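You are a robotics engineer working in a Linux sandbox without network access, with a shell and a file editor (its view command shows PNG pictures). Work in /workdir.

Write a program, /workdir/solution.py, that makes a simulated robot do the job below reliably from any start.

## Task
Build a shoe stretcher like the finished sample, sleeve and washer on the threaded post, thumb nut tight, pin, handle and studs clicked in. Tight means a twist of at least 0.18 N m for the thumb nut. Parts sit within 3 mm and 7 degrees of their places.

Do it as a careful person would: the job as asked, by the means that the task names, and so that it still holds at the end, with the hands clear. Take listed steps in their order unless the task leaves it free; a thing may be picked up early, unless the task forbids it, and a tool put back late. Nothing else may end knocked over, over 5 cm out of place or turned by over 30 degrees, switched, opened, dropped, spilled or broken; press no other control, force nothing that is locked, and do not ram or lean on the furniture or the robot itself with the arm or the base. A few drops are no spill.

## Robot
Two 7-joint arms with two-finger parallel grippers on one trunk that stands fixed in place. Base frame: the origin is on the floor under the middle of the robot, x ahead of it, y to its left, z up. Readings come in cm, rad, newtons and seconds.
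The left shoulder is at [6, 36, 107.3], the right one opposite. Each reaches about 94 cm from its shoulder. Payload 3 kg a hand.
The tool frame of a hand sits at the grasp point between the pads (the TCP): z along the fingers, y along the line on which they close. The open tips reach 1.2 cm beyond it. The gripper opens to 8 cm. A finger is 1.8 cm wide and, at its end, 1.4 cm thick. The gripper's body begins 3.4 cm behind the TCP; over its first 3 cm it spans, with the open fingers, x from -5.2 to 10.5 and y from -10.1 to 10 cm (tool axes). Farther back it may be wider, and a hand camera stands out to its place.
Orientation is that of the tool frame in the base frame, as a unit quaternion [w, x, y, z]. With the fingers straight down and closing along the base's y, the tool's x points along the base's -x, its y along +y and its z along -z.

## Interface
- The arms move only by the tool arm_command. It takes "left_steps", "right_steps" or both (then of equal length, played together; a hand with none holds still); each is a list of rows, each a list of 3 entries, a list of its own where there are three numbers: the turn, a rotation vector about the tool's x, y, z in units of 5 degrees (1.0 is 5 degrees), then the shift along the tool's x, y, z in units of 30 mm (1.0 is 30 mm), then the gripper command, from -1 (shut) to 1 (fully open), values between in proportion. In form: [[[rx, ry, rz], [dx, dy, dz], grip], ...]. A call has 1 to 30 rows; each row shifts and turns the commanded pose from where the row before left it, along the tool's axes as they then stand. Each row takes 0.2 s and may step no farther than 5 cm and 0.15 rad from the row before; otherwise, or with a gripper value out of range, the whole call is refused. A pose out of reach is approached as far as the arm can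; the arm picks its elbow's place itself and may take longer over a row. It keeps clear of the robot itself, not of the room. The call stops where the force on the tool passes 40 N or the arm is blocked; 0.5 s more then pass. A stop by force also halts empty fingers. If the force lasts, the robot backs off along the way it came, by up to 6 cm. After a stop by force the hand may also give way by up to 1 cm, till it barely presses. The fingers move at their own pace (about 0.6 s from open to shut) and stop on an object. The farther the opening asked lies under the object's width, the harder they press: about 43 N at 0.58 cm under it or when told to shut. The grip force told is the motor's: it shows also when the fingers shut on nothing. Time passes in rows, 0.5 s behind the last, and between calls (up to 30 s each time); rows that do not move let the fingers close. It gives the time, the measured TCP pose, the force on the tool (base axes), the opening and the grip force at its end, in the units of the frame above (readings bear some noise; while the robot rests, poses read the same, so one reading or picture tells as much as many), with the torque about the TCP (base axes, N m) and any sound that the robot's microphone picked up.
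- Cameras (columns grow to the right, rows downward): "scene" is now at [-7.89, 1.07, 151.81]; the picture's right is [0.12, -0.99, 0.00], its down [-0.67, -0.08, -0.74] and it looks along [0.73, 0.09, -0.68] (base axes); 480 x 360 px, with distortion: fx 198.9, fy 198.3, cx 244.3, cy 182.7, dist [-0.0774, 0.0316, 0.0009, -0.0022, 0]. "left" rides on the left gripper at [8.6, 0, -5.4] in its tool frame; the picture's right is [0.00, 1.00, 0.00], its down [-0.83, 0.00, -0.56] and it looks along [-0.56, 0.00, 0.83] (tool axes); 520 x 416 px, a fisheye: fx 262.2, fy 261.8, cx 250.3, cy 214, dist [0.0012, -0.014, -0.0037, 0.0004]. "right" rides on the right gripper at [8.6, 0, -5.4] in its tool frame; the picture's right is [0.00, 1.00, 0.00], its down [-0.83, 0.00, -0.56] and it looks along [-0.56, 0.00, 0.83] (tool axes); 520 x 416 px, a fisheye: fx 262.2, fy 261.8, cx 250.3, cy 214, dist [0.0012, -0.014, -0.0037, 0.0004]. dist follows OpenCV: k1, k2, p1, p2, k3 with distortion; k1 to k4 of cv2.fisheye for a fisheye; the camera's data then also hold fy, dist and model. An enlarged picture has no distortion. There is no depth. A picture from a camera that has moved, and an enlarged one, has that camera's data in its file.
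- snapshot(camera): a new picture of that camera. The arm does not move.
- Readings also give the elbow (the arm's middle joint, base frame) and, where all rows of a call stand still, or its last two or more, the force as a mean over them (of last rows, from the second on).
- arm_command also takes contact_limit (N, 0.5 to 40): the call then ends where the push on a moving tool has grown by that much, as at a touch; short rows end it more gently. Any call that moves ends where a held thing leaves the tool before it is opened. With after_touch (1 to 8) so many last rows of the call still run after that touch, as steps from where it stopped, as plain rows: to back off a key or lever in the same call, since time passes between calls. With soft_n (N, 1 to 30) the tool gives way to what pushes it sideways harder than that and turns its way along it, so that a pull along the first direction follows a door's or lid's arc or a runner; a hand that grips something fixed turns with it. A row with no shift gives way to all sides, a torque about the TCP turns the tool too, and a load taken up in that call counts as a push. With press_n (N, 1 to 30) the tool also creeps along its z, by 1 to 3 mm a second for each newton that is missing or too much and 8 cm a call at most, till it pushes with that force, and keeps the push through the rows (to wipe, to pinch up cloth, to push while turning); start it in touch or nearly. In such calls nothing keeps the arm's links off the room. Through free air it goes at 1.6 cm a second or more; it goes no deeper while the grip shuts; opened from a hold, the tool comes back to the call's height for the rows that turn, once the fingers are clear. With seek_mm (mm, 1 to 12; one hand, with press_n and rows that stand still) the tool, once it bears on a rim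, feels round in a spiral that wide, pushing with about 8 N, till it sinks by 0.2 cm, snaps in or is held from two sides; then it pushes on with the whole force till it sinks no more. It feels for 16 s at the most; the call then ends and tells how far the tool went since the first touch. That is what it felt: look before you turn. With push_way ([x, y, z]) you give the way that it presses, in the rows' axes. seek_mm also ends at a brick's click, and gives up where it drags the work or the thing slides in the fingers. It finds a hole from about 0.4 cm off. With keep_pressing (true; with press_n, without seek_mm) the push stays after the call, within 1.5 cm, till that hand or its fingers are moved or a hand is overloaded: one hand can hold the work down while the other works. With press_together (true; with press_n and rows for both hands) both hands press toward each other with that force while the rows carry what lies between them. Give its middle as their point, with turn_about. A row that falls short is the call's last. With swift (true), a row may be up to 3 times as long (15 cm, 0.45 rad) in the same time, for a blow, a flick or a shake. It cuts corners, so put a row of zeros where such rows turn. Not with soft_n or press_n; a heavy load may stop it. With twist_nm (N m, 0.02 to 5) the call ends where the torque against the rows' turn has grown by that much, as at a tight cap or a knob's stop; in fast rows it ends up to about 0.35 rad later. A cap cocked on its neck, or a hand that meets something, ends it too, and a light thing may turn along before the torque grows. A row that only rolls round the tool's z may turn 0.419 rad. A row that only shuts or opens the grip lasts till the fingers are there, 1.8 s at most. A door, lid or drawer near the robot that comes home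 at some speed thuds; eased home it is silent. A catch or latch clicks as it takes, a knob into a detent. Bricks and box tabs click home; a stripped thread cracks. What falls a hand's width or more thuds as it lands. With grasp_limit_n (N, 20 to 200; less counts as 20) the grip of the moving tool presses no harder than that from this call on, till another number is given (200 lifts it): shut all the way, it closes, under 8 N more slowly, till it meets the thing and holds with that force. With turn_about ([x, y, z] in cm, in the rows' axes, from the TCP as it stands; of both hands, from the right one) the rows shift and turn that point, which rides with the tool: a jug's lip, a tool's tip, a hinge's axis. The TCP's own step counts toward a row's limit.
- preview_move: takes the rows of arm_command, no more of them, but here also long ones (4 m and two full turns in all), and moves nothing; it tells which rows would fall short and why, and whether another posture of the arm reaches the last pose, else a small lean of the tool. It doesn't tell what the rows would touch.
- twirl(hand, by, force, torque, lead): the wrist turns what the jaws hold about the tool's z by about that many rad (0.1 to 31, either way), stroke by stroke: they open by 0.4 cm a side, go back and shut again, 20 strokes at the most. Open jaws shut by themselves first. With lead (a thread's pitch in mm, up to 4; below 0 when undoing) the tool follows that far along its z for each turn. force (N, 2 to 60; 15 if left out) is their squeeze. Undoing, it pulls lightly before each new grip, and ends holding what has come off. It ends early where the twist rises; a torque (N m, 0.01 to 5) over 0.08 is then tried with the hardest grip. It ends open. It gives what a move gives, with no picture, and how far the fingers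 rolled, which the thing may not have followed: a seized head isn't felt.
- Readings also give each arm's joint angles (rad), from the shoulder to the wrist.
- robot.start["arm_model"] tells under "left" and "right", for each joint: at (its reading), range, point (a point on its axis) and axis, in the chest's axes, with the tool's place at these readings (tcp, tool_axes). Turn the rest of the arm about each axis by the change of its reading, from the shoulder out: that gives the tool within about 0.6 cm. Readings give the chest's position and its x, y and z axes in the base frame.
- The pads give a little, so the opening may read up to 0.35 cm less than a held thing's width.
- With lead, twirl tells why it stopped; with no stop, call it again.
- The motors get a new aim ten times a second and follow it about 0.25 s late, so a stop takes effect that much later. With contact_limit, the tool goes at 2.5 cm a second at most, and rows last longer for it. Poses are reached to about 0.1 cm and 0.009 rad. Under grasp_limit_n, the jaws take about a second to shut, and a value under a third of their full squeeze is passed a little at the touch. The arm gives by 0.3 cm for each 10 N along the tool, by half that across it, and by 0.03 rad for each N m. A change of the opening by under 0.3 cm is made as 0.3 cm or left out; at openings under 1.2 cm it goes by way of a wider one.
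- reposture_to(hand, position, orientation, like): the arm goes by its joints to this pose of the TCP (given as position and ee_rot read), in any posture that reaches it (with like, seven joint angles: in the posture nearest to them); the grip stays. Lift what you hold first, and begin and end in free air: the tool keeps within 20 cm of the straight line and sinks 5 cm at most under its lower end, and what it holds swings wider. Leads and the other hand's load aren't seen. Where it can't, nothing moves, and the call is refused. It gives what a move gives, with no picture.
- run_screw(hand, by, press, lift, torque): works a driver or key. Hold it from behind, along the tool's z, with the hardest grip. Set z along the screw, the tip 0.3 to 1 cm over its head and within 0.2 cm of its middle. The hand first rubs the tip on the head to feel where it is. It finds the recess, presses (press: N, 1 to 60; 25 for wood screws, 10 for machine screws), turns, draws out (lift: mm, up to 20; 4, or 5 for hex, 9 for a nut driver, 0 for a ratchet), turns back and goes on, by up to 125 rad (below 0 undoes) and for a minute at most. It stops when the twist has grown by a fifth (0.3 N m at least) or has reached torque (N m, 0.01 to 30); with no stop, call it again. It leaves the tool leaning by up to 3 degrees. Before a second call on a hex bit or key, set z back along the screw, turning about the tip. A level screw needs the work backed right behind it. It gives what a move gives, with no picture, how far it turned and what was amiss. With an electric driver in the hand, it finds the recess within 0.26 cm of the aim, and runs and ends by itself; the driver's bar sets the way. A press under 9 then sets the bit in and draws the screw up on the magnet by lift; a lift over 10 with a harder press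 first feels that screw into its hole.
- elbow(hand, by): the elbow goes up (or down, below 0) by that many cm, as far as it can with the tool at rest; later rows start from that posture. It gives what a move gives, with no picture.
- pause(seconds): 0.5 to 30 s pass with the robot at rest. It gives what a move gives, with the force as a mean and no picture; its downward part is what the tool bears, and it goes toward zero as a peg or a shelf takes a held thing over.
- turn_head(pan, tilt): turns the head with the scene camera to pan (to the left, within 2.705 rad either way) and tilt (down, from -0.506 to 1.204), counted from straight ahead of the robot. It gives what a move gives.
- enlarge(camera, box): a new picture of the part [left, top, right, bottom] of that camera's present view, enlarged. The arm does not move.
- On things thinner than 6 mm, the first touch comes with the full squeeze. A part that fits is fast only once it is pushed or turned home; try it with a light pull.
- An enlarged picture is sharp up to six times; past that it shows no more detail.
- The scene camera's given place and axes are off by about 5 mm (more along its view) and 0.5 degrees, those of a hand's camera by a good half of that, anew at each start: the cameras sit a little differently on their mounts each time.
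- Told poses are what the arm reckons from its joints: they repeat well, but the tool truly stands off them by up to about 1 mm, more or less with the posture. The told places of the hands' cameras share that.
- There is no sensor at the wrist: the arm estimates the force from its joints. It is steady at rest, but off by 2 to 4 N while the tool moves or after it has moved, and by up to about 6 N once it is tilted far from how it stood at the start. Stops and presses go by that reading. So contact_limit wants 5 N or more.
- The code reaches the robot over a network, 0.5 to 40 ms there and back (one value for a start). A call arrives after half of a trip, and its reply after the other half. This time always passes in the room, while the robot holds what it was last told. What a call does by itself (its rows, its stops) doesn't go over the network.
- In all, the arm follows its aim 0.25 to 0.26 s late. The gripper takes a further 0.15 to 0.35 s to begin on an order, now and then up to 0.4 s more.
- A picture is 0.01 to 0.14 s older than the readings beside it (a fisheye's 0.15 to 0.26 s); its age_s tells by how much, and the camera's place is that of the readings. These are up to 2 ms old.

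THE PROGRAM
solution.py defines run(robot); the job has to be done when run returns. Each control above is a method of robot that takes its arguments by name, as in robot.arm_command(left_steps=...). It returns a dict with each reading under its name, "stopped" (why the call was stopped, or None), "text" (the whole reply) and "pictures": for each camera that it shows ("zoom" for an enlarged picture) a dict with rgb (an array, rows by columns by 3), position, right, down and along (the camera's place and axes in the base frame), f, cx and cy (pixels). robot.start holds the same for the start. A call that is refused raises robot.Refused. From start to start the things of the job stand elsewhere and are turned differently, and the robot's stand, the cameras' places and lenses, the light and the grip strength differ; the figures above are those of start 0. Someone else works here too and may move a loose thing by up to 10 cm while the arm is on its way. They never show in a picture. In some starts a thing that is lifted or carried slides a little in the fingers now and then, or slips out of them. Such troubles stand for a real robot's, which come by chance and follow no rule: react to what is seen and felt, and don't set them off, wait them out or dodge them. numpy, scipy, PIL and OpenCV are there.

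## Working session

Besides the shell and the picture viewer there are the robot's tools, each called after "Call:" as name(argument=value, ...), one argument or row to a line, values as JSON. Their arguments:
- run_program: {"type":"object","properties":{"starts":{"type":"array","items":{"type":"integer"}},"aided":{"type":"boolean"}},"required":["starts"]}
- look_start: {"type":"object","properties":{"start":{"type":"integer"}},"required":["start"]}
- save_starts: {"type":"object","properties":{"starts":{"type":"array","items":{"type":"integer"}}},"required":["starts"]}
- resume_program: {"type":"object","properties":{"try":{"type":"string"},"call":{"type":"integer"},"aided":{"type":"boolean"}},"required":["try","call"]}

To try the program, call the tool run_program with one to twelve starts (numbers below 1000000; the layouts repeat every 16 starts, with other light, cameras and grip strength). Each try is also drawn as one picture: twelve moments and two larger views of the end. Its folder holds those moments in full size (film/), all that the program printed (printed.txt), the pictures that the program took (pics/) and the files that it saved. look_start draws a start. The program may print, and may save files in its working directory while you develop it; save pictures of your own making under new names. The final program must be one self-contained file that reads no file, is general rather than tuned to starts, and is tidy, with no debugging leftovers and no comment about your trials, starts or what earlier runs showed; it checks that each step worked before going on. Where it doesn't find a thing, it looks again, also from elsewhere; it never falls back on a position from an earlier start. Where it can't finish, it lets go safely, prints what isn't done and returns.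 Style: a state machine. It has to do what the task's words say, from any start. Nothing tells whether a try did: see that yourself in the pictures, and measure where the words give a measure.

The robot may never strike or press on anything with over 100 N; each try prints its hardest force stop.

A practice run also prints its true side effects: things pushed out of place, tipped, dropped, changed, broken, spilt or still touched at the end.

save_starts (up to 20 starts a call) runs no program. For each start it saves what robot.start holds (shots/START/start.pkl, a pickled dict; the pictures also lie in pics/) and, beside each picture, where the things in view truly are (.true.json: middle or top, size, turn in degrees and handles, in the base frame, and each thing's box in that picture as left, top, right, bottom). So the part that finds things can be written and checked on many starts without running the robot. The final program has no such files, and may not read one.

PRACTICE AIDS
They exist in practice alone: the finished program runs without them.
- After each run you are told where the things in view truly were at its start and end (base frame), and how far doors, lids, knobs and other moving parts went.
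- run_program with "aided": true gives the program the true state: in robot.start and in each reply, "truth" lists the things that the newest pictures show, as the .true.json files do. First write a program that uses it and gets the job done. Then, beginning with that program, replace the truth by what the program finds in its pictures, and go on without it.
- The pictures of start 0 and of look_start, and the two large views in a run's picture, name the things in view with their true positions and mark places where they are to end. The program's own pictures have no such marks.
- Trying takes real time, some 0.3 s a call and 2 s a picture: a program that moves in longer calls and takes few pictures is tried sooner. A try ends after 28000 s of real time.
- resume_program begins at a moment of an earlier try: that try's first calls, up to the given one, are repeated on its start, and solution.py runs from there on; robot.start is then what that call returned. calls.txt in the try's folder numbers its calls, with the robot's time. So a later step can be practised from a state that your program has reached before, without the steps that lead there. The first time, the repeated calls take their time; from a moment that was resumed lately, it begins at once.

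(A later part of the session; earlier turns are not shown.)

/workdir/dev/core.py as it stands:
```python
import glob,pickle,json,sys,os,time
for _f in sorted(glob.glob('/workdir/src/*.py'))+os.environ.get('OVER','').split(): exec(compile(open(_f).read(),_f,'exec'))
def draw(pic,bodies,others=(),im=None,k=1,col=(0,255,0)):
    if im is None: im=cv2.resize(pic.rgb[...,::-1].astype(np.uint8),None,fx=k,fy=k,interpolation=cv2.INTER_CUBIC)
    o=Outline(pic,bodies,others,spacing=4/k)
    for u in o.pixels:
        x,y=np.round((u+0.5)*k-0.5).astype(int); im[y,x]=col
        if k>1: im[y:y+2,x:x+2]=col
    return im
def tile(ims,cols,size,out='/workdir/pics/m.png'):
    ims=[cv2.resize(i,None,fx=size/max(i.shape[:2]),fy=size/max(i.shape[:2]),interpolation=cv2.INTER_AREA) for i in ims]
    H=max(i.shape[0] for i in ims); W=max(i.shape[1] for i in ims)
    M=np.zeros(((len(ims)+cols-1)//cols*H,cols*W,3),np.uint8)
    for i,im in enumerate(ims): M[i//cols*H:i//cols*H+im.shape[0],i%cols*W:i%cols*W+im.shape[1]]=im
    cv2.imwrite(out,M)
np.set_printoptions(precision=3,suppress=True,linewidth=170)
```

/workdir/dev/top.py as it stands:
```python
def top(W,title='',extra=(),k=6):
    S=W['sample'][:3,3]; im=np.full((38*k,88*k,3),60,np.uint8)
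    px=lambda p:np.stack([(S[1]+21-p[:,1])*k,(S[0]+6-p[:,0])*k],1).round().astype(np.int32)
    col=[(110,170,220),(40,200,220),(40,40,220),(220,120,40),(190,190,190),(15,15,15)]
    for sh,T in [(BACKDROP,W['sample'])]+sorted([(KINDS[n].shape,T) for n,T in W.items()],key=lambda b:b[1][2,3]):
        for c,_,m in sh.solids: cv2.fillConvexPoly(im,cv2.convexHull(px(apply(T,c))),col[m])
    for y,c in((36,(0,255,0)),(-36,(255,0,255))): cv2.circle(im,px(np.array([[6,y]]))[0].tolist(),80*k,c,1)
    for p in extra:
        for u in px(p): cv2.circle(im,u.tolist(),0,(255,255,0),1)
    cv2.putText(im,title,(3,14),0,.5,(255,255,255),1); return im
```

```bash
cd /workdir && grep -v "site" runs/031_start98/notes.txt | grep -i "nut\|SETBACK\|plan\|closed" | cut -c1-170 | grep -v "toe\|sleeve\|bridge\|washer" | tail -n 32;  echo; grep -v "site" runs/031_start96/notes.txt | grep  "found nut\|SETBACK\|plan nut" | cut -c1-170; echo;  grep -v "site" runs/031_start104/notes.txt | grep  "found handle\|SETBACK\|plan handle\|site here" | cut -c1-170; grep "site" runs/031_start104/notes.txt | head -3; cat runs/031_start99/calls.txt | tail -n 22 | tr '\n' ';'
```

```text
[281 341s]     tried nut 0.97 0.00 [ 78.94 -22.23  76.1 ] [-0.  0.  1.] True
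[281 341s]     tried nut 0.96 0.44 [ 78.04 -22.46  77.35] [-0.93  0.18 -0.31] True
[281 341s]     tried nut 0.95 0.37 [ 79.11 -21.45  78.09] [-0.94  0.11  0.33] True
[281 341s]     tried nut 0.93 0.45 [ 78.91 -22.82  77.38] [-0.73  0.29  0.62] True
[281 341s]     tried nut 0.87 0.00 [ 78.94 -22.23  76.1 ] [ 0. -0.  1.] True
[281 341s]     tried nut 0.76 0.00 [ 78.95 -22.23  76.1 ] [-0. -0.  1.] True
[281 341s]     tried nut 0.75 0.00 [ 78.94 -22.23  78.02] [ 0.01 -0.   -1.  ] True
[281 341s]     tried nut 0.64 0.00 [ 78.94 -22.23  76.1 ] [-0. -0.  1.] True
[281 341s]     tried nut 0.44 0.00 [ 78.94 -22.23  76.1 ] [-0. -0.  1.] True
[281 341s]     tried nut 0.43 0.00 [ 78.94 -22.23  76.1 ] [-0. -0.  1.] True
[281 341s]     tried nut 0.40 0.00 [ 78.93 -22.23  78.02] [ 0.01 -0.   -1.  ] True
[281 341s]     tried nut 0.38 0.00 [ 78.93 -22.23  78.02] [ 0.   -0.01 -1.  ] True
[281 341s]     tried nut 1.00 0.00 [ 78.9  -22.24  76.15] [ 0.   -0.01  1.  ] False
[281 341s]     tried nut 0.97 0.38 [ 78.49 -22.85  76.31] [-0.41  0.23  0.89] False
[281 341s]     tried nut 0.96 0.43 [ 77.94 -22.48  77.46] [-0.94  0.19 -0.29] False
[281 341s]     tried nut 0.95 0.31 [ 79.12 -21.16  77.33] [-0.93  0.35  0.11] False
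[281 341s]     tried nut 0.93 0.00 [ 80.06 -22.84  77.46] [-0.95  0.3   0.05] False
[281 341s]     tried nut 0.87 0.38 [ 78.86 -21.73  76.41] [-0.48  0.29  0.83] False
[281 341s]     tried nut 0.76 0.00 [ 78.99 -22.22  76.04] [-0. -0.  1.] False
[281 341s]     tried nut 0.75 0.00 [ 79.05 -22.21  77.86] [ 0.01 -0.   -1.  ] False
[281 341s]     tried nut 0.64 0.45 [ 78.2  -22.45  76.4 ] [-0.36  0.07  0.93] False
[281 341s]     tried nut 0.44 0.00 [ 78.98 -22.22  76.04] [-0. -0.  1.] False
[281 341s]     tried nut 0.43 0.00 [ 78.99 -22.22  76.04] [-0. -0.  1.] False
[281 341s]     tried nut 0.40 0.00 [ 79.04 -22.21  77.87] [ 0.01 -0.   -1.  ] False
[281 341s]     tried nut 0.38 0.00 [ 79.04 -22.21  77.87] [ 0.01 -0.   -1.  ] False
[281 341s] SETBACK not found: nut
[298 356s]   found nut 0.99 [ 78.83 -22.3   76.17] -85 up [ 0.   -0.01  1.  ] False
[301 356s] SETBACK there is no way to put the nut on
[319 390s]   found nut 1.00 [ 78.86 -22.18  76.17] -86 up [ 0.   -0.01  1.  ] False
[320 390s] SETBACK there is no way to put the nut on
[337 410s]   found nut 1.00 [ 78.81 -22.25  76.17] -86 up [ 0.   -0.01  1.  ] False
[337 410s] SETBACK there is no way to put the nut on

[47 26s]   found nut 0.98 [ 71.4  -30.15  76.07] 11 up [ 0. -0.  1.] False
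[190 222s] plan nut right grasp 1 cost 0 to None
[218 259s] SETBACK there is no way to put the nut on
[235 276s] plan nut right grasp 0 cost 0 to None

[39 27s]   found handle 0.91 [ 79.28 -27.59  76.85] 178 up [0.   1.   0.06] False
[353 631s] plan handle right grasp 16 cost 0 to [ 77.52 -35.91  76.8 ]
[374 660s] plan handle right grasp 16 cost 0 to [ 73.83 -32.54  76.8 ]
[396 695s] plan handle right grasp 16 cost 0 to [ 79.51 -31.9   76.8 ]
[417 730s] plan handle right grasp 16 cost 0 to [ 75.52 -37.91  76.8 ]
[438 762s] plan handle right grasp 16 cost 0 to [ 77.51 -29.91  76.8 ]
[460 797s] plan handle right grasp 16 cost 0 to [ 75.52 -35.91  76.8 ]
[479 827s] plan handle right grasp 16 cost 0 to [ 73.51 -25.91  76.8 ]
[501 860s] plan handle right grasp 34 cost 0 to [ 79.51 -25.9   76.8 ]
[519 888s] plan handle right grasp 34 cost 0 to [ 73.51 -25.91  76.8 ]
[540 920s] plan handle right grasp 34 cost 0 to [ 79.51 -25.9   76.8 ]
[562 952s] plan handle right grasp 34 cost 0 to [ 73.51 -25.91  76.8 ]
[583 982s] plan handle right grasp 34 cost 0 to [ 79.51 -25.9   76.8 ]
[42 27s] site here 19.7
[353 631s] site here 61.5
[353 631s] site [76.3  12.62] 8 72.2
28 24.8 s enlarge;29 26.2 s enlarge;30 26.6 s enlarge;31 26.6 s enlarge;32 27.0 s enlarge;33 28.4 s enlarge;34 29.2 s enlarge;35 31.3 s enlarge;36 31.8 s enlarge;37 31.9 s enlarge;38 32.0 s enlarge;39 32.1 s enlarge;40 32.4 s enlarge;41 32.6 s enlarge;42 33.0 s enlarge;43 33.2 s enlarge;44 33.6 s enlarge;45 34.1 s enlarge;46 34.2 s enlarge;47 35.3 s enlarge;48 35.5 s enlarge;49 37.0 s enlarge;
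```

```bash
cd /workdir && grep -v "site \[\|tried\|== " runs/031_start98/notes.txt | grep -v "found \(peg\|rest\|heel\|pin\|handle\|left\|right\|frame\|washer\|bridge\|sleeve\)" | head -n 22 | cut -c1-170; echo; grep -v "site \[\|tried\|== " runs/031_start104/notes.txt | grep -A100 "plan handle" | head -n 22 | cut -c1-170; grep "site " runs/031_start104/notes.txt | sed -n 2,12p | cut -d']' -f2- | tr '\n' ';'; grep -n "BACKDROP\b" -B2 -A6 src/25_parts.py src/38_clearance.py | head -40
```

```text
[8 5s] calibrate left 0.96 [ 8.79  0.02 -5.43]
[16 10s] calibrate right 0.95 [ 8.53 -0.01 -5.21]
[21 16s]   found sample 0.95 [80.95 19.43 76.  ] 0 up [-0.01  0.    1.  ] False
[28 24s]   found sample 1.01 [80.94 19.43 76.  ] 0 up [-0.01  0.    1.  ] False
[37 24s]   found nut 0.98 [ 76.35 -19.67  76.07] -5 up [0. 0. 1.] False
[39 24s] site here 68.3
[39 24s] plan sleeve left grasp 0 cost 0 to None
[46 50s]   see sleeve sup 0.98 seen 1.00 [56.08 19.49 75.99] moved [ 0.    0.04 -0.01] [-0.1  0.   0. ]
[48 54s]   closed, off [-0.02  0.01 -0.  ] gap 1.31 of 1.4 37.4
[50 55s]   in hand sup 1.00 seen 0.65 moved [ 0.    0.01 -0.03] [-0.1 -0.1 -0. ] gap 1.31
[57 62s]   frame sup 0.90 seen 0.60 [66.46  5.88 75.91] moved [ 0.11  0.01 -0.09] [-0.   0.2 -0.2]
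[58 62s]   in hand sup 1.00 seen 0.65 moved [ 0.01 -0.   -0.  ] [0. 0. 0.] gap 1.31
[62 66s]   aligned [ 0.1  -0.03  4.72] depth 0.00
[64 74s]   down [0.03 0.01 0.09] [-1.3  0.5  2.3]
[68 77s]   frame sup 0.92 seen 0.60 [66.39  5.51 75.91] moved [-0.07 -0.37  0.  ] [0.  0.  0.3]
[68 77s]   see sleeve sup 0.95 seen 0.89 [66.41  5.51 76.27] moved [ 0.02 -0.    0.06] [-0.  -0.1  0. ]
[68 77s] CHECK sleeve left 0.06 askew 0.1 True
[68 77s] plan right toe left grasp 0 cost 0 to None
[74 83s]   see right toe sup 0.97 seen 1.00 [70.85 18.32 75.99] moved [ 0.03  0.04 -0.01] [-0.1 -0.  -0.1]
[77 88s]   closed, off [-0.   -0.05  0.02] gap 2.78 of 2.9 38.0
[79 89s]   in hand sup 0.98 seen 0.89 moved [-0.01  0.03 -0.03] [ 0.2 -0.  -0.4] gap 2.78
[87 99s]   frame sup 0.96 seen 0.42 [66.37  5.54 75.95] moved [-0.02  0.03 -0.05] [-0.   0.2 -0. ]

[353 631s] plan handle right grasp 16 cost 0 to [ 77.52 -35.91  76.8 ]
[359 641s]   see handle sup 0.88 seen 1.00 [ 79.32 -27.57  76.82] moved [ 0.03  0.03 -0.01] [-0.  -0.2  0.1]
[361 647s]   closed, off [ 0.01  0.05 -0.03] gap 1.47 of 1.6 35.1
[365 650s]   in hand sup 0.98 seen 0.85 moved [0.01 0.01 0.03] [ 0.5 -0.1  0.2] gap 1.47
[374 660s]   see handle sup 0.87 seen 1.00 [ 77.54 -35.95  76.8 ] moved [ 0.02 -0.04  0.  ] [0.3 0.3 0. ]
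[374 660s] site here 61.5
[374 660s] site here 61.5
[374 660s] site here 61.5
[374 660s] plan handle right grasp 16 cost 0 to [ 73.83 -32.54  76.8 ]
[380 672s]   see handle sup 0.83 seen 1.00 [ 77.54 -35.98  76.8 ] moved [ 0.01 -0.03  0.  ] [ 0.   0.1 -0. ]
[382 678s]   closed, off [-0.01  0.01 -0.01] gap 1.47 of 1.6 34.8
[387 685s]   in hand sup 0.96 seen 0.85 moved [-0.03  0.01  0.  ] [ 1.7 -0.4  0.3] gap 1.47
[396 695s]   see handle sup 0.76 seen 1.00 [ 73.73 -32.47  76.79] moved [-0.1   0.07 -0.01] [ 2.1 -3.4 -0.2]
[396 695s] site here 61.5
[396 695s] site here 61.5
[396 695s] site here 61.5
[396 695s] plan handle right grasp 16 cost 0 to [ 79.51 -31.9   76.8 ]
[402 707s]   see handle sup 0.89 seen 1.00 [ 73.75 -32.44  76.81] moved [ 0.01  0.02 -0.2 ] [-2.   3.4  0. ]
[405 714s]   closed, off [ 0.06 -0.03  0.09] gap 1.47 of 1.6 35.1
[409 720s]   in hand sup 0.89 seen 0.85 moved [ 0.   -0.01  0.01] [ 0.1 -0.3 -0.3] gap 1.47
[417 730s]   see handle sup 0.95 seen 1.00 [ 79.5  -31.92  76.81] moved [-0.01 -0.02  0.01] [-0.   0.  -0.3]
[417 730s] site here 61.5
 site here 61.5; site [76.3  12.62] 8 72.2; site [77.32 -1.38] 0 72.4; site [77.31  6.62] 0 72.4; site [ 76.33 -11.38] 0 78.4; site [77.3  18.62] 0 72.4; site [79.31 10.62] 8 72.2; site [80.32  0.63] 8 72.6; site [77.32 -1.38] -180 77.9; site [78.33 -7.38] 8 72.1; site [77.31  6.62] -180 77.9;src/25_parts.py-279-# What stands in line with the sample and behind it, in its axes: its sign, the
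src/25_parts.py-280-# stacks of shoe boxes, and the things on the desk. Then the corners of the table before it.
src/25_parts.py:281:BACKDROP = Shape([(box((-1.1, 3.1), (-31.6, -22.4), (0, 3.6)), BLACK),
src/25_parts.py-282-                  (box((-1.0, 30), (-110, -34), (0, 27.5)), BLACK),
src/25_parts.py-283-                  (box((6, 30), (-34, 16), (0, 6)), BLACK)])
src/25_parts.py-284-TABLE_FRONT = (-28.3, -110.0), (-2.4, 14.6)
src/25_parts.py-285-
src/25_parts.py-286-# The room that the work takes on the table, in the frame's axes, and points all over it.
src/25_parts.py-287-WORK_ROOM = Shape([(box((-5.5, 5.5), (-24.5, 10.5), (0, 3)), BLACK)])
```

```bash
cd /workdir && export OMP_NUM_THREADS=1 OPENBLAS_NUM_THREADS=1; free -m | head -2; cat /sys/fs/cgroup/memory.max /sys/fs/cgroup/memory.events 2>/dev/null | tr '\n' ' '; python3 - <<'EOF'
import subprocess,resource
for c in (['python3','dev/mock.py','-q','3'],['python3','dev/replay.py','025_start25']):
    import os
    p=subprocess.Popen(c,stdout=subprocess.DEVNULL); _,_,r=os.wait4(p.pid,0); print(c[1],r.ru_maxrss//1024,'MB')
EOF
cat dev/hooks.py | head -60
```

```text
               total        used        free      shared  buff/cache   available
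Mem:            3984         362        3376          13         489        3622
dev/mock.py 114 MB
dev/replay.py 548 MB
import pickle, time, traceback
np.set_printoptions(precision=2, suppress=True, linewidth=200)
_B=time.time(); _LOG=[]; _N=[0]; _T=[0]; _LINES=[]; _S=[0]
def note(*a):
    _LINES.append('[%d %.0fs] '%(_N[0],_T[0])+' '.join(str(x) for x in a))
def show(name,sights,T):
    ims=[]
    for pic,bodies,others in sights:
        im=pic.rgb[...,::-1].astype(np.uint8).copy()
        for u in Outline(pic,placed(T,bodies),others,spacing=5).pixels:
            x,y=np.round(u).astype(int); im[y,x]=(0,255,0); im[y,x+1]=(0,255,0)
        ims.append(cv2.resize(im,(520,520)))
    cv2.imwrite('o_%03d_%s.jpg'%(_N[0],name.replace(' ','')),np.hstack(ims),[1,92])
class Spy:
    def __init__(s,r): s.r=r; s.start=r.start; s.Refused=r.Refused; s.truth={}; s.keep(r.start); _LOG.append(('start',{},s.pack(r.start))); s.last=''
    def keep(s,o):
        for t in o.get('truth',[]): s.truth[t['name']]=t
    def pack(s,o): return dict(o,pictures={c:dict(p,rgb=cv2.imencode('.jpg',p['rgb'],[1,97])[1]) for c,p in o.get('pictures',{}).items()})
    def __getattr__(s,n):
        def f(**k):
            _N[0]+=1
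            if time.time()-_B>2300: raise RuntimeError('too long')
            try: o=getattr(s.r,n)(**k)
            except s.Refused as e: note('REFUSED',n,e); _LOG.append((n,k,str(e))); raise
            _LOG.append((n,k,s.pack(o))); s.keep(o); _T[0]=o.get('time',_T[0])
            if n not in('enlarge','snapshot','preview_move'):
                x=[l.split(';')[0].replace('the force on the tool changed by as much as was asked','touch') for l in o['text'].split('\n') if not l.startswith(('time','left_','right_','chest','head','stops so far')) and 'joints allow' not in l]
                if x: note('  >',' | '.join(x))
            return o
        return f
_run=run
def run(robot):
    t=time.time()
    try: _run(Spy(robot))
    except Exception: note(traceback.format_exc()); print(traceback.format_exc()[-600:])
    note('real %.0f s, cpu %.0f s'%(time.time()-t,time.process_time()))
    open('notes.txt','w').write('\n'.join(_LINES)+'\n'); pickle.dump(_LOG,open('log.pkl','wb')); print(_LINES[-1])
```

```bash
cd /workdir && cat dev/mock.py; sed -n 1,184p src/25_parts.py
```

```text
"""Kinematic mock: perfect sight, no physics. mock.py [-v] layouts (>=16: jittered)"""
exec(open('/workdir/dev/core.py').read())
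V='-v' in sys.argv; OUT=[]
np.set_printoptions(precision=1)
ST=['']
def note(*a):
    if a[0]=='==': ST[0]=a[1]
    if V and not str(a[0]).startswith(('==','  ','CHECK')): print(*a)
    if a[0]=='plan': OUT.append('%s:%s%d%s%.0s'%(a[1].replace('right ','R').replace('left ','L')[:5],a[2][0].upper(),a[4],'' if a[7] is None else '>%.0f,%.0f'%tuple(a[7][:2]),a[5][5:]))
    if a[0]=='SETBACK': OUT.append('!!'+str(a[1]))
    if str(a[0]).startswith('site here'): OUT.append(a[0])
def show(*a): pass
exec(open('/workdir/dev/worlds.py').read()); exec(open('/workdir/dev/top.py').read())
ODD='-d' in sys.argv; ODDS=[(n,i) for n,K in PARTS.items() for i,T in enumerate(K.rests) if (n,i)!=('left stud',2)]
def fall(n,T,bodies,r):
    sh=KINDS[n].shape; P=r.uniform(sh.low,sh.high,(6000,3)); P=P[(sh.probe(P,0)>=0)]; c=P.mean(0); P=np.vstack([P[sh.probe(P,-.08)<0][:500],sh.points[::2]])-c
    o=apply(T,c); g=np.stack(np.meshgrid(np.arange(-12,12,.1)+o[0],np.arange(-12,12,.1)+o[1],indexing='ij'),2).reshape(-1,2); H=np.full(len(g),76.)
    for z in np.r_[76.28,np.arange(76.3,82,.1)]: H[touches(np.c_[g,np.full(len(g),z)],bodies,.03)]=z
    H=H.reshape(240,240); Rm=T[:3,:3]; xy=np.zeros(2)
    def h(Rm,xy):
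        q=P@Rm.T; i=np.clip(((q[:,:2]+xy+12)*10).round().astype(int),0,239); return (H[i[:,0],i[:,1]]-q[:,2]).max()
    e=h(Rm,xy)
    for s in np.geomspace(.25,.02,2500):
        R2=Rotation.from_rotvec(r.normal(0,s/sh.radius,3)).as_matrix()@Rm; x2=xy+r.normal(0,s*.6,2); e2=h(R2,x2)
        if e2<e-.1*np.linalg.norm(x2-xy): Rm,xy,e=R2,x2,e2
    return KINDS[n].squared(pose((*(o[:2]+xy),e),Rm)@pose(-c))
def relax(n,T):
    K=KINDS[n]
    if n=='frame': return T
    c=max((rest@a for rest in K.rests for a in K.alike),key=lambda Q:Q[2,:3]@T[2,:3]); Q=turn(Z*yaw_of(T@inverse(c)))@c
    return pose((apply(T,K.shape.middle)-apply(Q,K.shape.middle))*(1,1,0)+76*Z)@Q
class Robot:
    odd=''
    class Refused(Exception): pass
    def __init__(s,k):
        s.start=pickle.load(open('/workdir/shots/%d/start.pkl'%(k%16),'rb')); s.W=world(k) if k<16 else None if ODD else jitter(k); s.t=0; s.bad=set()
    def spoil(s,k):
        r=np.random.default_rng(k); n,i=ODDS[k%len(ODDS)]; s.W=W=world(k%16); j=s.job; b,p=j.bench,j.planner; s.odd='%s:%d'%(n,i)
        b.lying=dict(W); b.measure_extent(); st=pickle.load(open('/tmp/st%d_%s.pkl'%(k%16,n),'rb')); b.lying,b.fitted,p.site,j.todo=st; W.update(b.lying); W.update({m:b.place_of(m) for m in b.fitted}); goal=apply(b.lying['frame'],PARTS[n].seat)[:2]
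        while 1:
            T=flat(*(W[n][:2,3]+r.random()*(goal-W[n][:2,3])+r.normal(0,3,2)),76,r.uniform(-3.2,3.2) if KINDS[n].turns>2 else yaw_of(W[n])*r.random()+r.normal(0,.4))@KINDS[n].rests[i]; q=apply(T,KINDS[n].shape.points)
            if '-p' in sys.argv:
                if p.on_table(q[None])[0] and touches(q,b.bodies(n),-.1).any(): W[n]=b.lying[n]=fall(n,T,b.bodies(n),r); s.odd+=' z%.1f'%(apply(W[n],KINDS[n].shape.corners)[:,2].min()-76); break
                if r.random()<.02: sys.stderr.write('skip\n'); j.todo=[]; j.begin=j.finish; return
                continue
            if p.on_table(q[None])[0] and not touches(q,b.bodies(n),.1).any(): W[n]=b.lying[n]=T; break
        j.todo=j.todo[:1]; j.begin=j.survey
    def arm_command(s,**k):
        j=s.job; a=j.arms[0] if 'left_steps' in k else j.arms[1]; T=a.pose; q=a.joints; rows=k[a.side+'_steps']; path=[]
        for r,d,g in rows:
            assert np.linalg.norm(d)*3<5 and np.radians(np.linalg.norm(r)*5)<(.419 if np.abs(r[:2]+d).max()<1e-6 else .15),(r,d)
            T=T@pose(np.array(d)*3)@turn(np.radians(r)*5); path.append(T)
        path=np.array(path)
        for P in path[::-1][::4][::-1]:
            (q,),(e,)=a.chain.solve([P],[q])
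            if e<0:
                s.bad.add('reach %s %s %s'%(a.side[0],j.move and j.move.name,ST[0]))
                if V: print('reach',ST[0],P[:3,3],P[:3,2],q)
        if V and len(path)>8: print('   ',ST[0],a.side,T[:3,3],T[:3,2],q)
        oth=[(KINDS[n].shape,P) for n,P in s.W.items() if not(j.move and n==j.move.name)]+[(BACKDROP,s.W['sample'])]
        if clashes(spread(path,HAND_POINTS),oth,.2).any(): s.bad.add('HAND %s %s %s'%(j.move and j.move.name,ST[0],[n for n,P in s.W.items() if clashes(spread(path,HAND_POINTS),[(KINDS[n].shape,P)],.2).any()]))
        if a.gap!=1.4 and fingers_clash(path,np.full(len(path),a.gap),oth,margin=-.1).any(): s.bad.add('FINGER %s %s %s'%(j.move and j.move.name,ST[0],[n for n,P in s.W.items() if n!=j.move.name and fingers_clash(path,np.full(len(path),a.gap),[(KINDS[n].shape,P)],margin=-.1).any()]))
        s.t+=.5+.2*len(rows); x,y,z,w=Rotation.from_matrix(T[:3,:3]).as_quat(); gap=(g+1)*4 if g>-1 else 1.4 if a is j.helper else j.move.grasp.width
        if a.hold: s.W[j.move.name]=T@a.hold.pose
        return {a.side+'_position':T[:3,3],a.side+'_ee_rot':[w,x,y,z],a.side+'_joint angles':q,a.side+'_finger_gap':gap,'stopped':ST[0]=='insert' and a.hold and j.kind.fastening=='click' and j.kind.way_left(inverse(j.frame)@T@a.hold.pose)<0,'text':'heard: snap' if 'press_n' in k else ''}
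Arm.calibrate=lambda s:None
Arm.snapshot=lambda s:Picture(s.robot.start['pictures'][s.side])
Arm.zoom=lambda s,*a,**k:None
Search.__init__=lambda s,b,a:s.__dict__.update(bench=b,W=a[0].robot.W)
def _find(s,n,bar,last=None,p=0): s.bench.lying[n]=s.W[n]; return True
Search.find=_find
def _loc(s,n,e,p,u=None):
    s.arm.robot.W[n]=e
    if n in s.bench.fitted: s.bench.fit(n,inverse(s.frame)@e)
    return e
Job.locate=_loc; Job.look_in_hand=lambda s,d:None
Job.locate_frame=lambda s,p,v:setattr(s,'frame',s.bench.lying['frame'])
def tighten(s): s.nut_tight=True; s.free_helper(); return s.release
Job.tighten=tighten
class Fit:
    def __init__(s,*a): s.support=s.seen=0; s.pose=SAME; s.sights=[]
class _P: hand=[]
Arm.zoom=lambda s,*a,**k:_P
ATTEMPTS=9
_drag=Job.drag
def drag(s): r=_drag(s); s.arm.robot.W[s.move.name]=s.move.goal[0]; return r
Job.drag=drag
_fetch=Job.fetch
def fetch(s):
    if k<16 and not ODD and s.move.goal is None and s.move.name in s.bench.lying: pickle.dump((s.bench.lying,s.bench.fitted,s.planner.site,s.todo),open('/tmp/st%d_%s.pkl'%(k,s.move.name),'wb'))
    return _fetch(s)
Job.fetch=fetch
def recover(s):
    pickle.dump((s.bench.lying,s.bench.fitted,s.bench.extent,s.planner.site,s.todo),open('/tmp/stuck%d.pkl'%k,'wb')); return None
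Job.recover=recover
import io
for k in [int(a) for a in sys.argv[1:] if a[0]!='-']:
    R=Robot(k); R.job=Job(R); ODD and R.spoil(k); OUT.clear(); t=time.time()
    with contextlib.redirect_stdout(sys.stdout if V else io.StringIO()): R.job.run()
    o=[x for i,x in enumerate(OUT) if x not in OUT[:i]]
    if '-q' in sys.argv: o=[x for x in o if '>' in x or '!' in x or 'site' in x]
    print(k,R.odd,'TODO %s'%R.job.todo[:1] if R.job.todo else 'ok','%.0fs cpu %.0f'%(R.t,time.time()-t),R.bad or '',' '.join(o),flush=True)
if '-x' in sys.argv:
    j=R.job; n=j.todo[0]; np.set_printoptions(precision=2); print(j.bench.lying[n][2],j.planner.pick_costs(n).min(),j.bench.propped(n),j.move.grasp.width,j.move.origin[2],j.move.goal[0][2])

# ---------------------------------------------------------------- parts

TABLE = 76.0
TILTS, STEEP = (0, 15, -15, -23, 30, -30, 45), (0, -30, 45)
PAD_MIDDLE, PAD_HALF = 0.33, 0.88
AROUND = np.array([turn(Z * k * np.pi / 6) for k in range(12)])

# The tool's pose in a part's axes, the width between the pads, how much the grasp
# is disliked, and whether the fingertips have to feel for what the part lies on.
Grasp = namedtuple("Grasp", "tool width cost shallow")


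def grasps(width, xy, floor, yaws, tilts=TILTS, rest=SAME, cost=0.0):
    """Grasps from above on a part at rest, with the fingertips down to the height floor.
    Tilted fingers take a flat part with the lower corners of their pads."""
    result, shallow = [], 0 < floor < 0.1
    for yaw, tilt in itertools.product(np.radians(yaws), np.radians(tilts)):
        height = floor + PAD_HALF * (np.cos(tilt) + abs(np.sin(tilt)))
        corner = PAD_HALF * (np.sign(tilt) * np.cos(tilt) - np.sin(tilt))
        tool = (flat(*xy, height, yaw) @ pose(-0.8 * shallow * corner * X)
                @ DOWN @ turn(Y * tilt) @ pose(-Z * PAD_MIDDLE))
        result.append(Grasp(inverse(rest) @ tool, width, cost, shallow))
    return tuple(result)


def pinches(shape, rest):
    """Grasps from all sides on a thing that lies askew, at its middle and toward its ends."""
    result = ()
    for yaw in range(0, 180, 15):
        axes = turn(Z * np.radians(yaw))
        points = apply(inverse(axes) @ rest, shape.points)
        for share in (0.15, 0.5, 0.85):
            x = points[:, 0].min() + share * np.ptp(points[:, 0])
            y, z = points[np.abs(points[:, 0] - x) < PAD_HALF, 1:].T
            contact = min(z[y < y.min() + 0.05].max(), z[y > y.max() - 0.05].max())
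            if np.ptp(y) < 6.6:
                result += grasps(np.ptp(y), apply(axes, (x, (y.min() + y.max()) / 2, 0))[:2],
                                 max(contact - 0.5, 0.06), (yaw, yaw + 180), (0, -25, 30), rest,
                                 np.ptp(y) + 2 * abs(share - 0.5))
    return result


@dataclass(eq=False)
class Kind:
    """What is known beforehand about a thing."""

    shape: Shape
    turns: int = 1                     # it is the same so many times in a turn about its z
    smooth: bool = False               # such a turn cannot be seen at all
    rests: tuple = (SAME,)             # how it may lie on the table
    perches: tuple = ()                # how it may lie on other things
    drops: tuple = ()                  # how it may be let go askew, and how it then lies
    twins: tuple = ()                  # other ways up in which it looks much the same
    spare: bool = True                 # it may be laid aside to make room
    grasps: tuple = ()
    seat: tuple = None                 # its place in the frame's axes
    way: tuple = (0, 0, 1)             # from where it comes to its seat
    entry: float = 0.0                 # how far from its seat it meets the frame
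    loose: float = 0.0                 # how far from its seat it may be let go
    fastening: str = None

    @property
    def alike(self):
        return AROUND[::12 // self.turns]

    @property
    def landings(self):
        return [(rest, rest) for rest in self.rests] + list(self.drops)

    @property
    def lies(self):
        return self.rests + self.perches

    def before_seat(self, distance):
        return pose(self.seat + np.multiply(self.way, distance))

    def way_left(self, T):
        return (T[:3, 3] - self.seat) @ self.way

    def on_its_way(self, T):
        """Whether a pose in the frame's axes lies between the entry and the seat."""
        off = T[:3, 3] - self.before_seat(np.clip(self.way_left(T), 0, self.entry))[:3, 3]
        return np.linalg.norm(off) < 1.0 and T[2, 2] > 0.9

    def at_rest(self, T):
        """How a thing will lie on the table when it is let go askew."""
        rest = max((rest @ A for rest in self.rests for A in self.alike), key=lambda R: R[2, :3] @ T[2, :3])
        rest = turn(Z * yaw_of(T @ inverse(rest))) @ rest
        return pose((apply(T, self.shape.middle) - apply(rest, self.shape.middle)) * (1, 1, 0)) @ rest

    def squared(self, T):
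        """The pose of a round part that is tipped, rolled so that the fingers can come level."""
        roll = wrap(np.arctan2(-T[2, 1], -T[2, 0]), np.pi / 6)
        return T @ turn(Z * roll) if self.smooth and abs(T[2, 2]) < 0.98 else T

    def leeway(self, T, shift, spin, axes=SAME):
        """The freedom of a fit near the pose T, without the turn that cannot be seen."""
        basis = freedom(shift, spin, axes)
        basis[3:] -= self.smooth * np.outer(T[:3, 2], T[:3, 2]) @ basis[3:]
        return basis

    def resting_leeway(self, T, shift, rise):
        spin = min(75 * shift / self.shape.radius, 10)
        if T[2, 2] > 0.9995:
            return self.leeway(T, (shift, shift, rise), (0.25, 0.25, spin))
        return self.leeway(T, (shift, shift, max(rise, 0.12)), (4, 4, spin))


def grounded(shape, T):
    """A pose, raised or lowered till the shape just touches the height zero."""
    return raised(T, -apply(T, shape.corners)[:, 2].min())


def lying(name, tip, spin=0.0, axis=Y):
    """A thing on the table, spun about its own z and then tipped, both by some degrees."""
    return grounded(SHAPES[name], turn(axis * np.radians(tip)) @ turn(Z * np.radians(spin)))


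def toe_kind(name, side):
    """A toe that has fallen over is righted by way of standing it on its rear end."""
    def across(skew):
        return side * skew - 90, side * skew + 90

    on_inside, on_top, on_end = lying(name, -side * 90, -side * 3.93), lying(name, 180), lying(name, 90, axis=X)
    on_flank, on_shoulder = (lying(name, side * tip, -side * 3.5) for tip in (100, 122))
    return Kind(SHAPES[name], rests=(SAME, on_inside, on_top, on_flank, on_shoulder), drops=((on_end, on_end),),
                grasps=grasps(2.9, (side * 2.05, 2.9), 1.2, across(4))
                + grasps(2.1, (side * 1.95, -1.8), 1.7, across(2), (0,), cost=1.5)
                + grasps(2.1, (side * 1.95, -1.95), 1.7, across(2), (15, -15), cost=3.0)
                + grasps(2.8, (-side * 1.4, 2.6), 0.3, across(0), STEEP, on_inside)
                + grasps(2.8, (side * 1.4, 2.6), 0.9, across(0), STEEP, lying(name, side * 90, -side * 3.5))
                + grasps(3.9, (0, 2.6), 0.5, across(0), STEEP[1:], on_shoulder, 1.0)
                + grasps(2.9, (-side * 2.05, 2.9), 1.0, across(-4), STEEP, on_top),
                seat=(0, 0, PLATE_TOP), entry=DOWEL_TOP - PLATE_TOP, loose=0.25)


def peg_kind(name, width, floor, head, tips, others, **more):
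    """A round part that is taken by its head, upright or tipped by one of the angles."""
    rests = tuple(lying(name, tip) for tip in tips)
    holds = grasps(width, (0, 0), floor, (0,))
    for rest in rests[tips[0] == 0:]:
        holds += grasps(width, apply(rest, Z * head)[:2], 0.12, (0, 180), (0, -15, -27, 30, 45), rest, 1.0)
    return Kind(SHAPES[name], 12, True, rests, grasps=holds + others, **more)


def by_the_ends(name):
    """Grasps on a round part that lies on its side, close along something."""
    shape = SHAPES[name]
    return sum((grasps(shape.high[2] - shape.low[2], (shape.middle[2], y), 0.12, (90, -90), (0,), lying(name, 90))
                for y in (-0.45, 0.45)), ())


def nut_kind():
    """A nut that lies upside down is righted by way of standing it on its rim."""
    on_rim, on_top = lying("nut", 90, 15), lying("nut", 180, 15)
    return Kind(SHAPES["nut"], 12, rests=(SAME, on_top, lying("nut", 37.5, 15), on_rim),
                drops=((lying("nut", 15, 15), lying("nut", 0, 15)), (lying("nut", 105, 15), on_rim)),
                grasps=grasps(2.7, (0, 0), 0.4, (15,), (0,)) + grasps(2.7, (0, 0), 0.2, (15,), TILTS[1:])
                + grasps(2.7, (0.95, 0), 0.2, (0, 180), STEEP, on_rim, 1.0)
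                + grasps(2.7, (0, 0), 0.12, (0,), STEEP, on_top), twins=(lying("nut", 180),),
                seat=(0, 0, 3.7), entry=POST_TOP - 3.7, loose=0.75, fastening="thread")


def heel_kind():
    """A heel that has fallen over is let go nearly upright, and tips onto its sole."""
    holds = grasps(4.6, (0, 0.6), 1.3, (90, -90)) + grasps(5.0, (0, 0), 2.4, (0, 180), cost=1.0)
    rests, drops = [SAME, lying("heel", 180)], []
    for width, y, yaws, axis, tip in ((4.6, 0.2, (90, -90), X, 90), (5.0, 0, (0, 180), Y, 94)):
        holds += grasps(width, (0, y), 1.1, yaws, STEEP, rests[1], 2.0)
        for way in (axis, -axis):
            rests.append(lying("heel", tip, axis=way))
            drops += [(lying("heel", tip - 75, axis=way), SAME), (lying("heel", 105, axis=way), rests[-1])]
            holds += grasps(width, 2 * rests[-1][:2, 2], 1.5, yaws, STEEP, rests[-1], 2.0)
    return Kind(SHAPES["heel"], rests=tuple(rests), drops=tuple(drops), grasps=holds,
                seat=(0, PIN_Y, 0), way=(0, -1, 0), entry=PIN_Y + 2.5 - RAIL_TIP_Y)


def handle_kind():
    def resting(height, dip, lean=0.0):
        return pose(Z * height) @ turn(Y * np.radians(lean)) @ turn(X * np.radians(90 - dip))

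    level, propped = resting(0.8, 3), resting(2.5, 33)
    leaning = [resting(height, dip, side * lean) for side in (-1, 1)
```

```bash
cd /workdir && sed -n 1,28p src/38_clearance.py; sed -n 44,52p src/38_clearance.py; cat src/35_chain.py
```

```text
# ---------------------------------------------------------------- clearance


def skin(xs, ys, zs, spacing=1.1):
    """Points all over the faces of a box."""
    points = box(*(np.linspace(*span, int(np.ceil(np.ptp(span) / spacing)) + 1)
                   for span in (xs, ys, zs)))
    return points[~in_box(points, points.min(0), points.max(0))]


# In the tool's axes: the gripper's body, its plug, the camera, the wrist.
HAND_POINTS = np.vstack([
    skin((-2.1, 2.1), (-10, 10), (-10, -3.7)), skin((-5.2, -3), (-1.6, 1.6), (-10, -4.5)),
    skin((3.2, 9.8), (-2.5, 2.5), (-10, -5.15)), skin((10.7, 11.6), (-2.5, 2.5), (-10, -7.5)),
    lathe([(6.9, -11.6), (6.9, -13.8)] + [(4.7, z) for z in range(-27, -14, 3)], sides=32)])


def finger_points(openings, room=0.0, stroke=0.0):
    """Points on both fingers for each of the openings, with some room round them
    and with what the pads sweep as the opening narrows by the stroke."""
    pad = skin((-0.88 - room, 0.88 + room), (-stroke / 2, 1.45 + room), (-0.55, 1.18), 0.45)
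    shank = skin((-1.05 - room, 1.05 + room), (0.8, 1.55 + room), (-3.4, -0.55), 0.55)
    shank[:, 1] += np.interp(shank[:, 2], (-2, -0.55), (1.25, 0))
    finger = np.vstack([pad, shank]) + np.multiply.outer(openings, Y / 2)[:, None]
    return np.hstack([finger, finger * (1, -1, 1)])


        rows, columns = np.nonzero(clouds[near, :, 2] < corners[:, 2].max() + margin)
        result[near[rows[touches(clouds[near[rows], columns], [(shape, T)], margin)]]] = True
    return result


def fingers_clash(tools, openings, bodies, margin=0.0, **extent):
    """Where the fingers have no room; their tips may just rest on something."""
    return clashes(spread(tools, finger_points(openings, **extent)) + Z * 0.08, bodies, margin)

# ---------------------------------------------------------------- kinematics


class Chain:
    """The joints of one arm. Every method takes many postures or poses at once."""

    EASY = np.array([0.0, 0.2, 0.0, 2.0, 0.0, 1.2, -0.8])
    STIFFNESS = np.array([0.5, 0.2, 1.0, 0.2, 0.4, 0.6, 0.05])

    def __init__(self, model, chest):
        self.rest = np.array(model["at"])
        self.low, self.high = np.array(model["range"]).T
        self.low[[3, 5]] = 0.5, 0.1  # the elbow and the wrist lose their way when stretched
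        self.points = apply(chest, model["point"])
        self.axes = unit(np.array(model["axis"]) @ chest[:3, :3].T)
        self.tool = chest @ pose(model["tcp"], np.transpose(model["tool_axes"]))
        self.shoulder = self.points[0]

    def forward(self, postures):
        """The tool's poses, and the points and axes of the joints."""
        T, points, axes = np.tile(np.eye(4), (len(postures), 1, 1)), [], []
        for point, axis, angles in zip(self.points, self.axes, (postures - self.rest).T):
            points.append(T[:, :3, :3] @ point + T[:, :3, 3])
            axes.append(T[:, :3, :3] @ axis)
            K = np.zeros((4, 4))
            K[:3, :3], K[:3, 3] = np.cross(np.eye(3), axis), np.cross(point, axis)
            angles = angles[:, None, None]
            T = T @ (np.eye(4) + np.sin(angles) * K + (1 - np.cos(angles)) * (K @ K))
        return T @ self.tool, np.stack(points, 1), np.stack(axes, 1)

    def seeds(self, targets):
        """Elbow-up postures that point the arm at the targets, with the hand rolled to suit."""
        wrists = targets[:, :3, 3] - 21 * targets[:, :3, 2] - self.shoulder
        bearing = np.arctan2(wrists[:, 1], wrists[:, 0])
        heading = np.arctan2(-targets[:, 1, 0] - targets[:, 0, 1], targets[:, 1, 1] - targets[:, 0, 0])
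        postures = np.tile(self.EASY, (len(targets), 1))
        postures[:, 0] = bearing * self.axes[0, 2]
        postures[:, 6] = 0
        roll = self.forward(postures[:1])[2][0, 6, 2]
        middle = (self.low[6] + self.high[6]) / 2
        postures[:, 6] = middle + wrap((heading - bearing) * np.sign(roll) - middle)
        return postures

    def solve(self, targets, postures=None):
        """Postures for the targets, and the angle that each leaves to the nearest
        joint limit; it is below zero where the target is out of reach."""
        targets = np.asarray(targets)
        postures = self.seeds(targets) if postures is None else np.array(postures)
        for pull in np.repeat((0.5, 0.0), (12, 4)):
            tools, points, axes = self.forward(postures)
            spin = Rotation.from_matrix(targets[:, :3, :3] @ tools[:, :3, :3].transpose(0, 2, 1))
            miss = np.hstack([(targets - tools)[:, :3, 3] / 30, spin.as_rotvec()])
            Jt = np.concatenate([np.cross(axes, tools[:, None, :3, 3] - points) / 30, axes], 2)
            J = Jt.transpose(0, 2, 1)
            inside = np.clip(postures, self.low + 0.4, self.high - 0.4)
            wish = pull * (self.STIFFNESS * (self.EASY - postures) + 3 * (inside - postures))
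            change = wish + (Jt @ np.linalg.solve(J @ Jt + 1e-3 * np.eye(6),
                                                  miss[..., None] - J @ wish[..., None]))[..., 0]
            change *= 0.5 / np.maximum(np.abs(change).max(1, keepdims=True), 0.5)
            postures = np.clip(postures + change, self.low, self.high)
        ease = np.minimum(postures - self.low, self.high - postures).min(1)
        return postures, np.where(np.linalg.norm(miss, axis=1) < 0.01, ease, -1.0)
```

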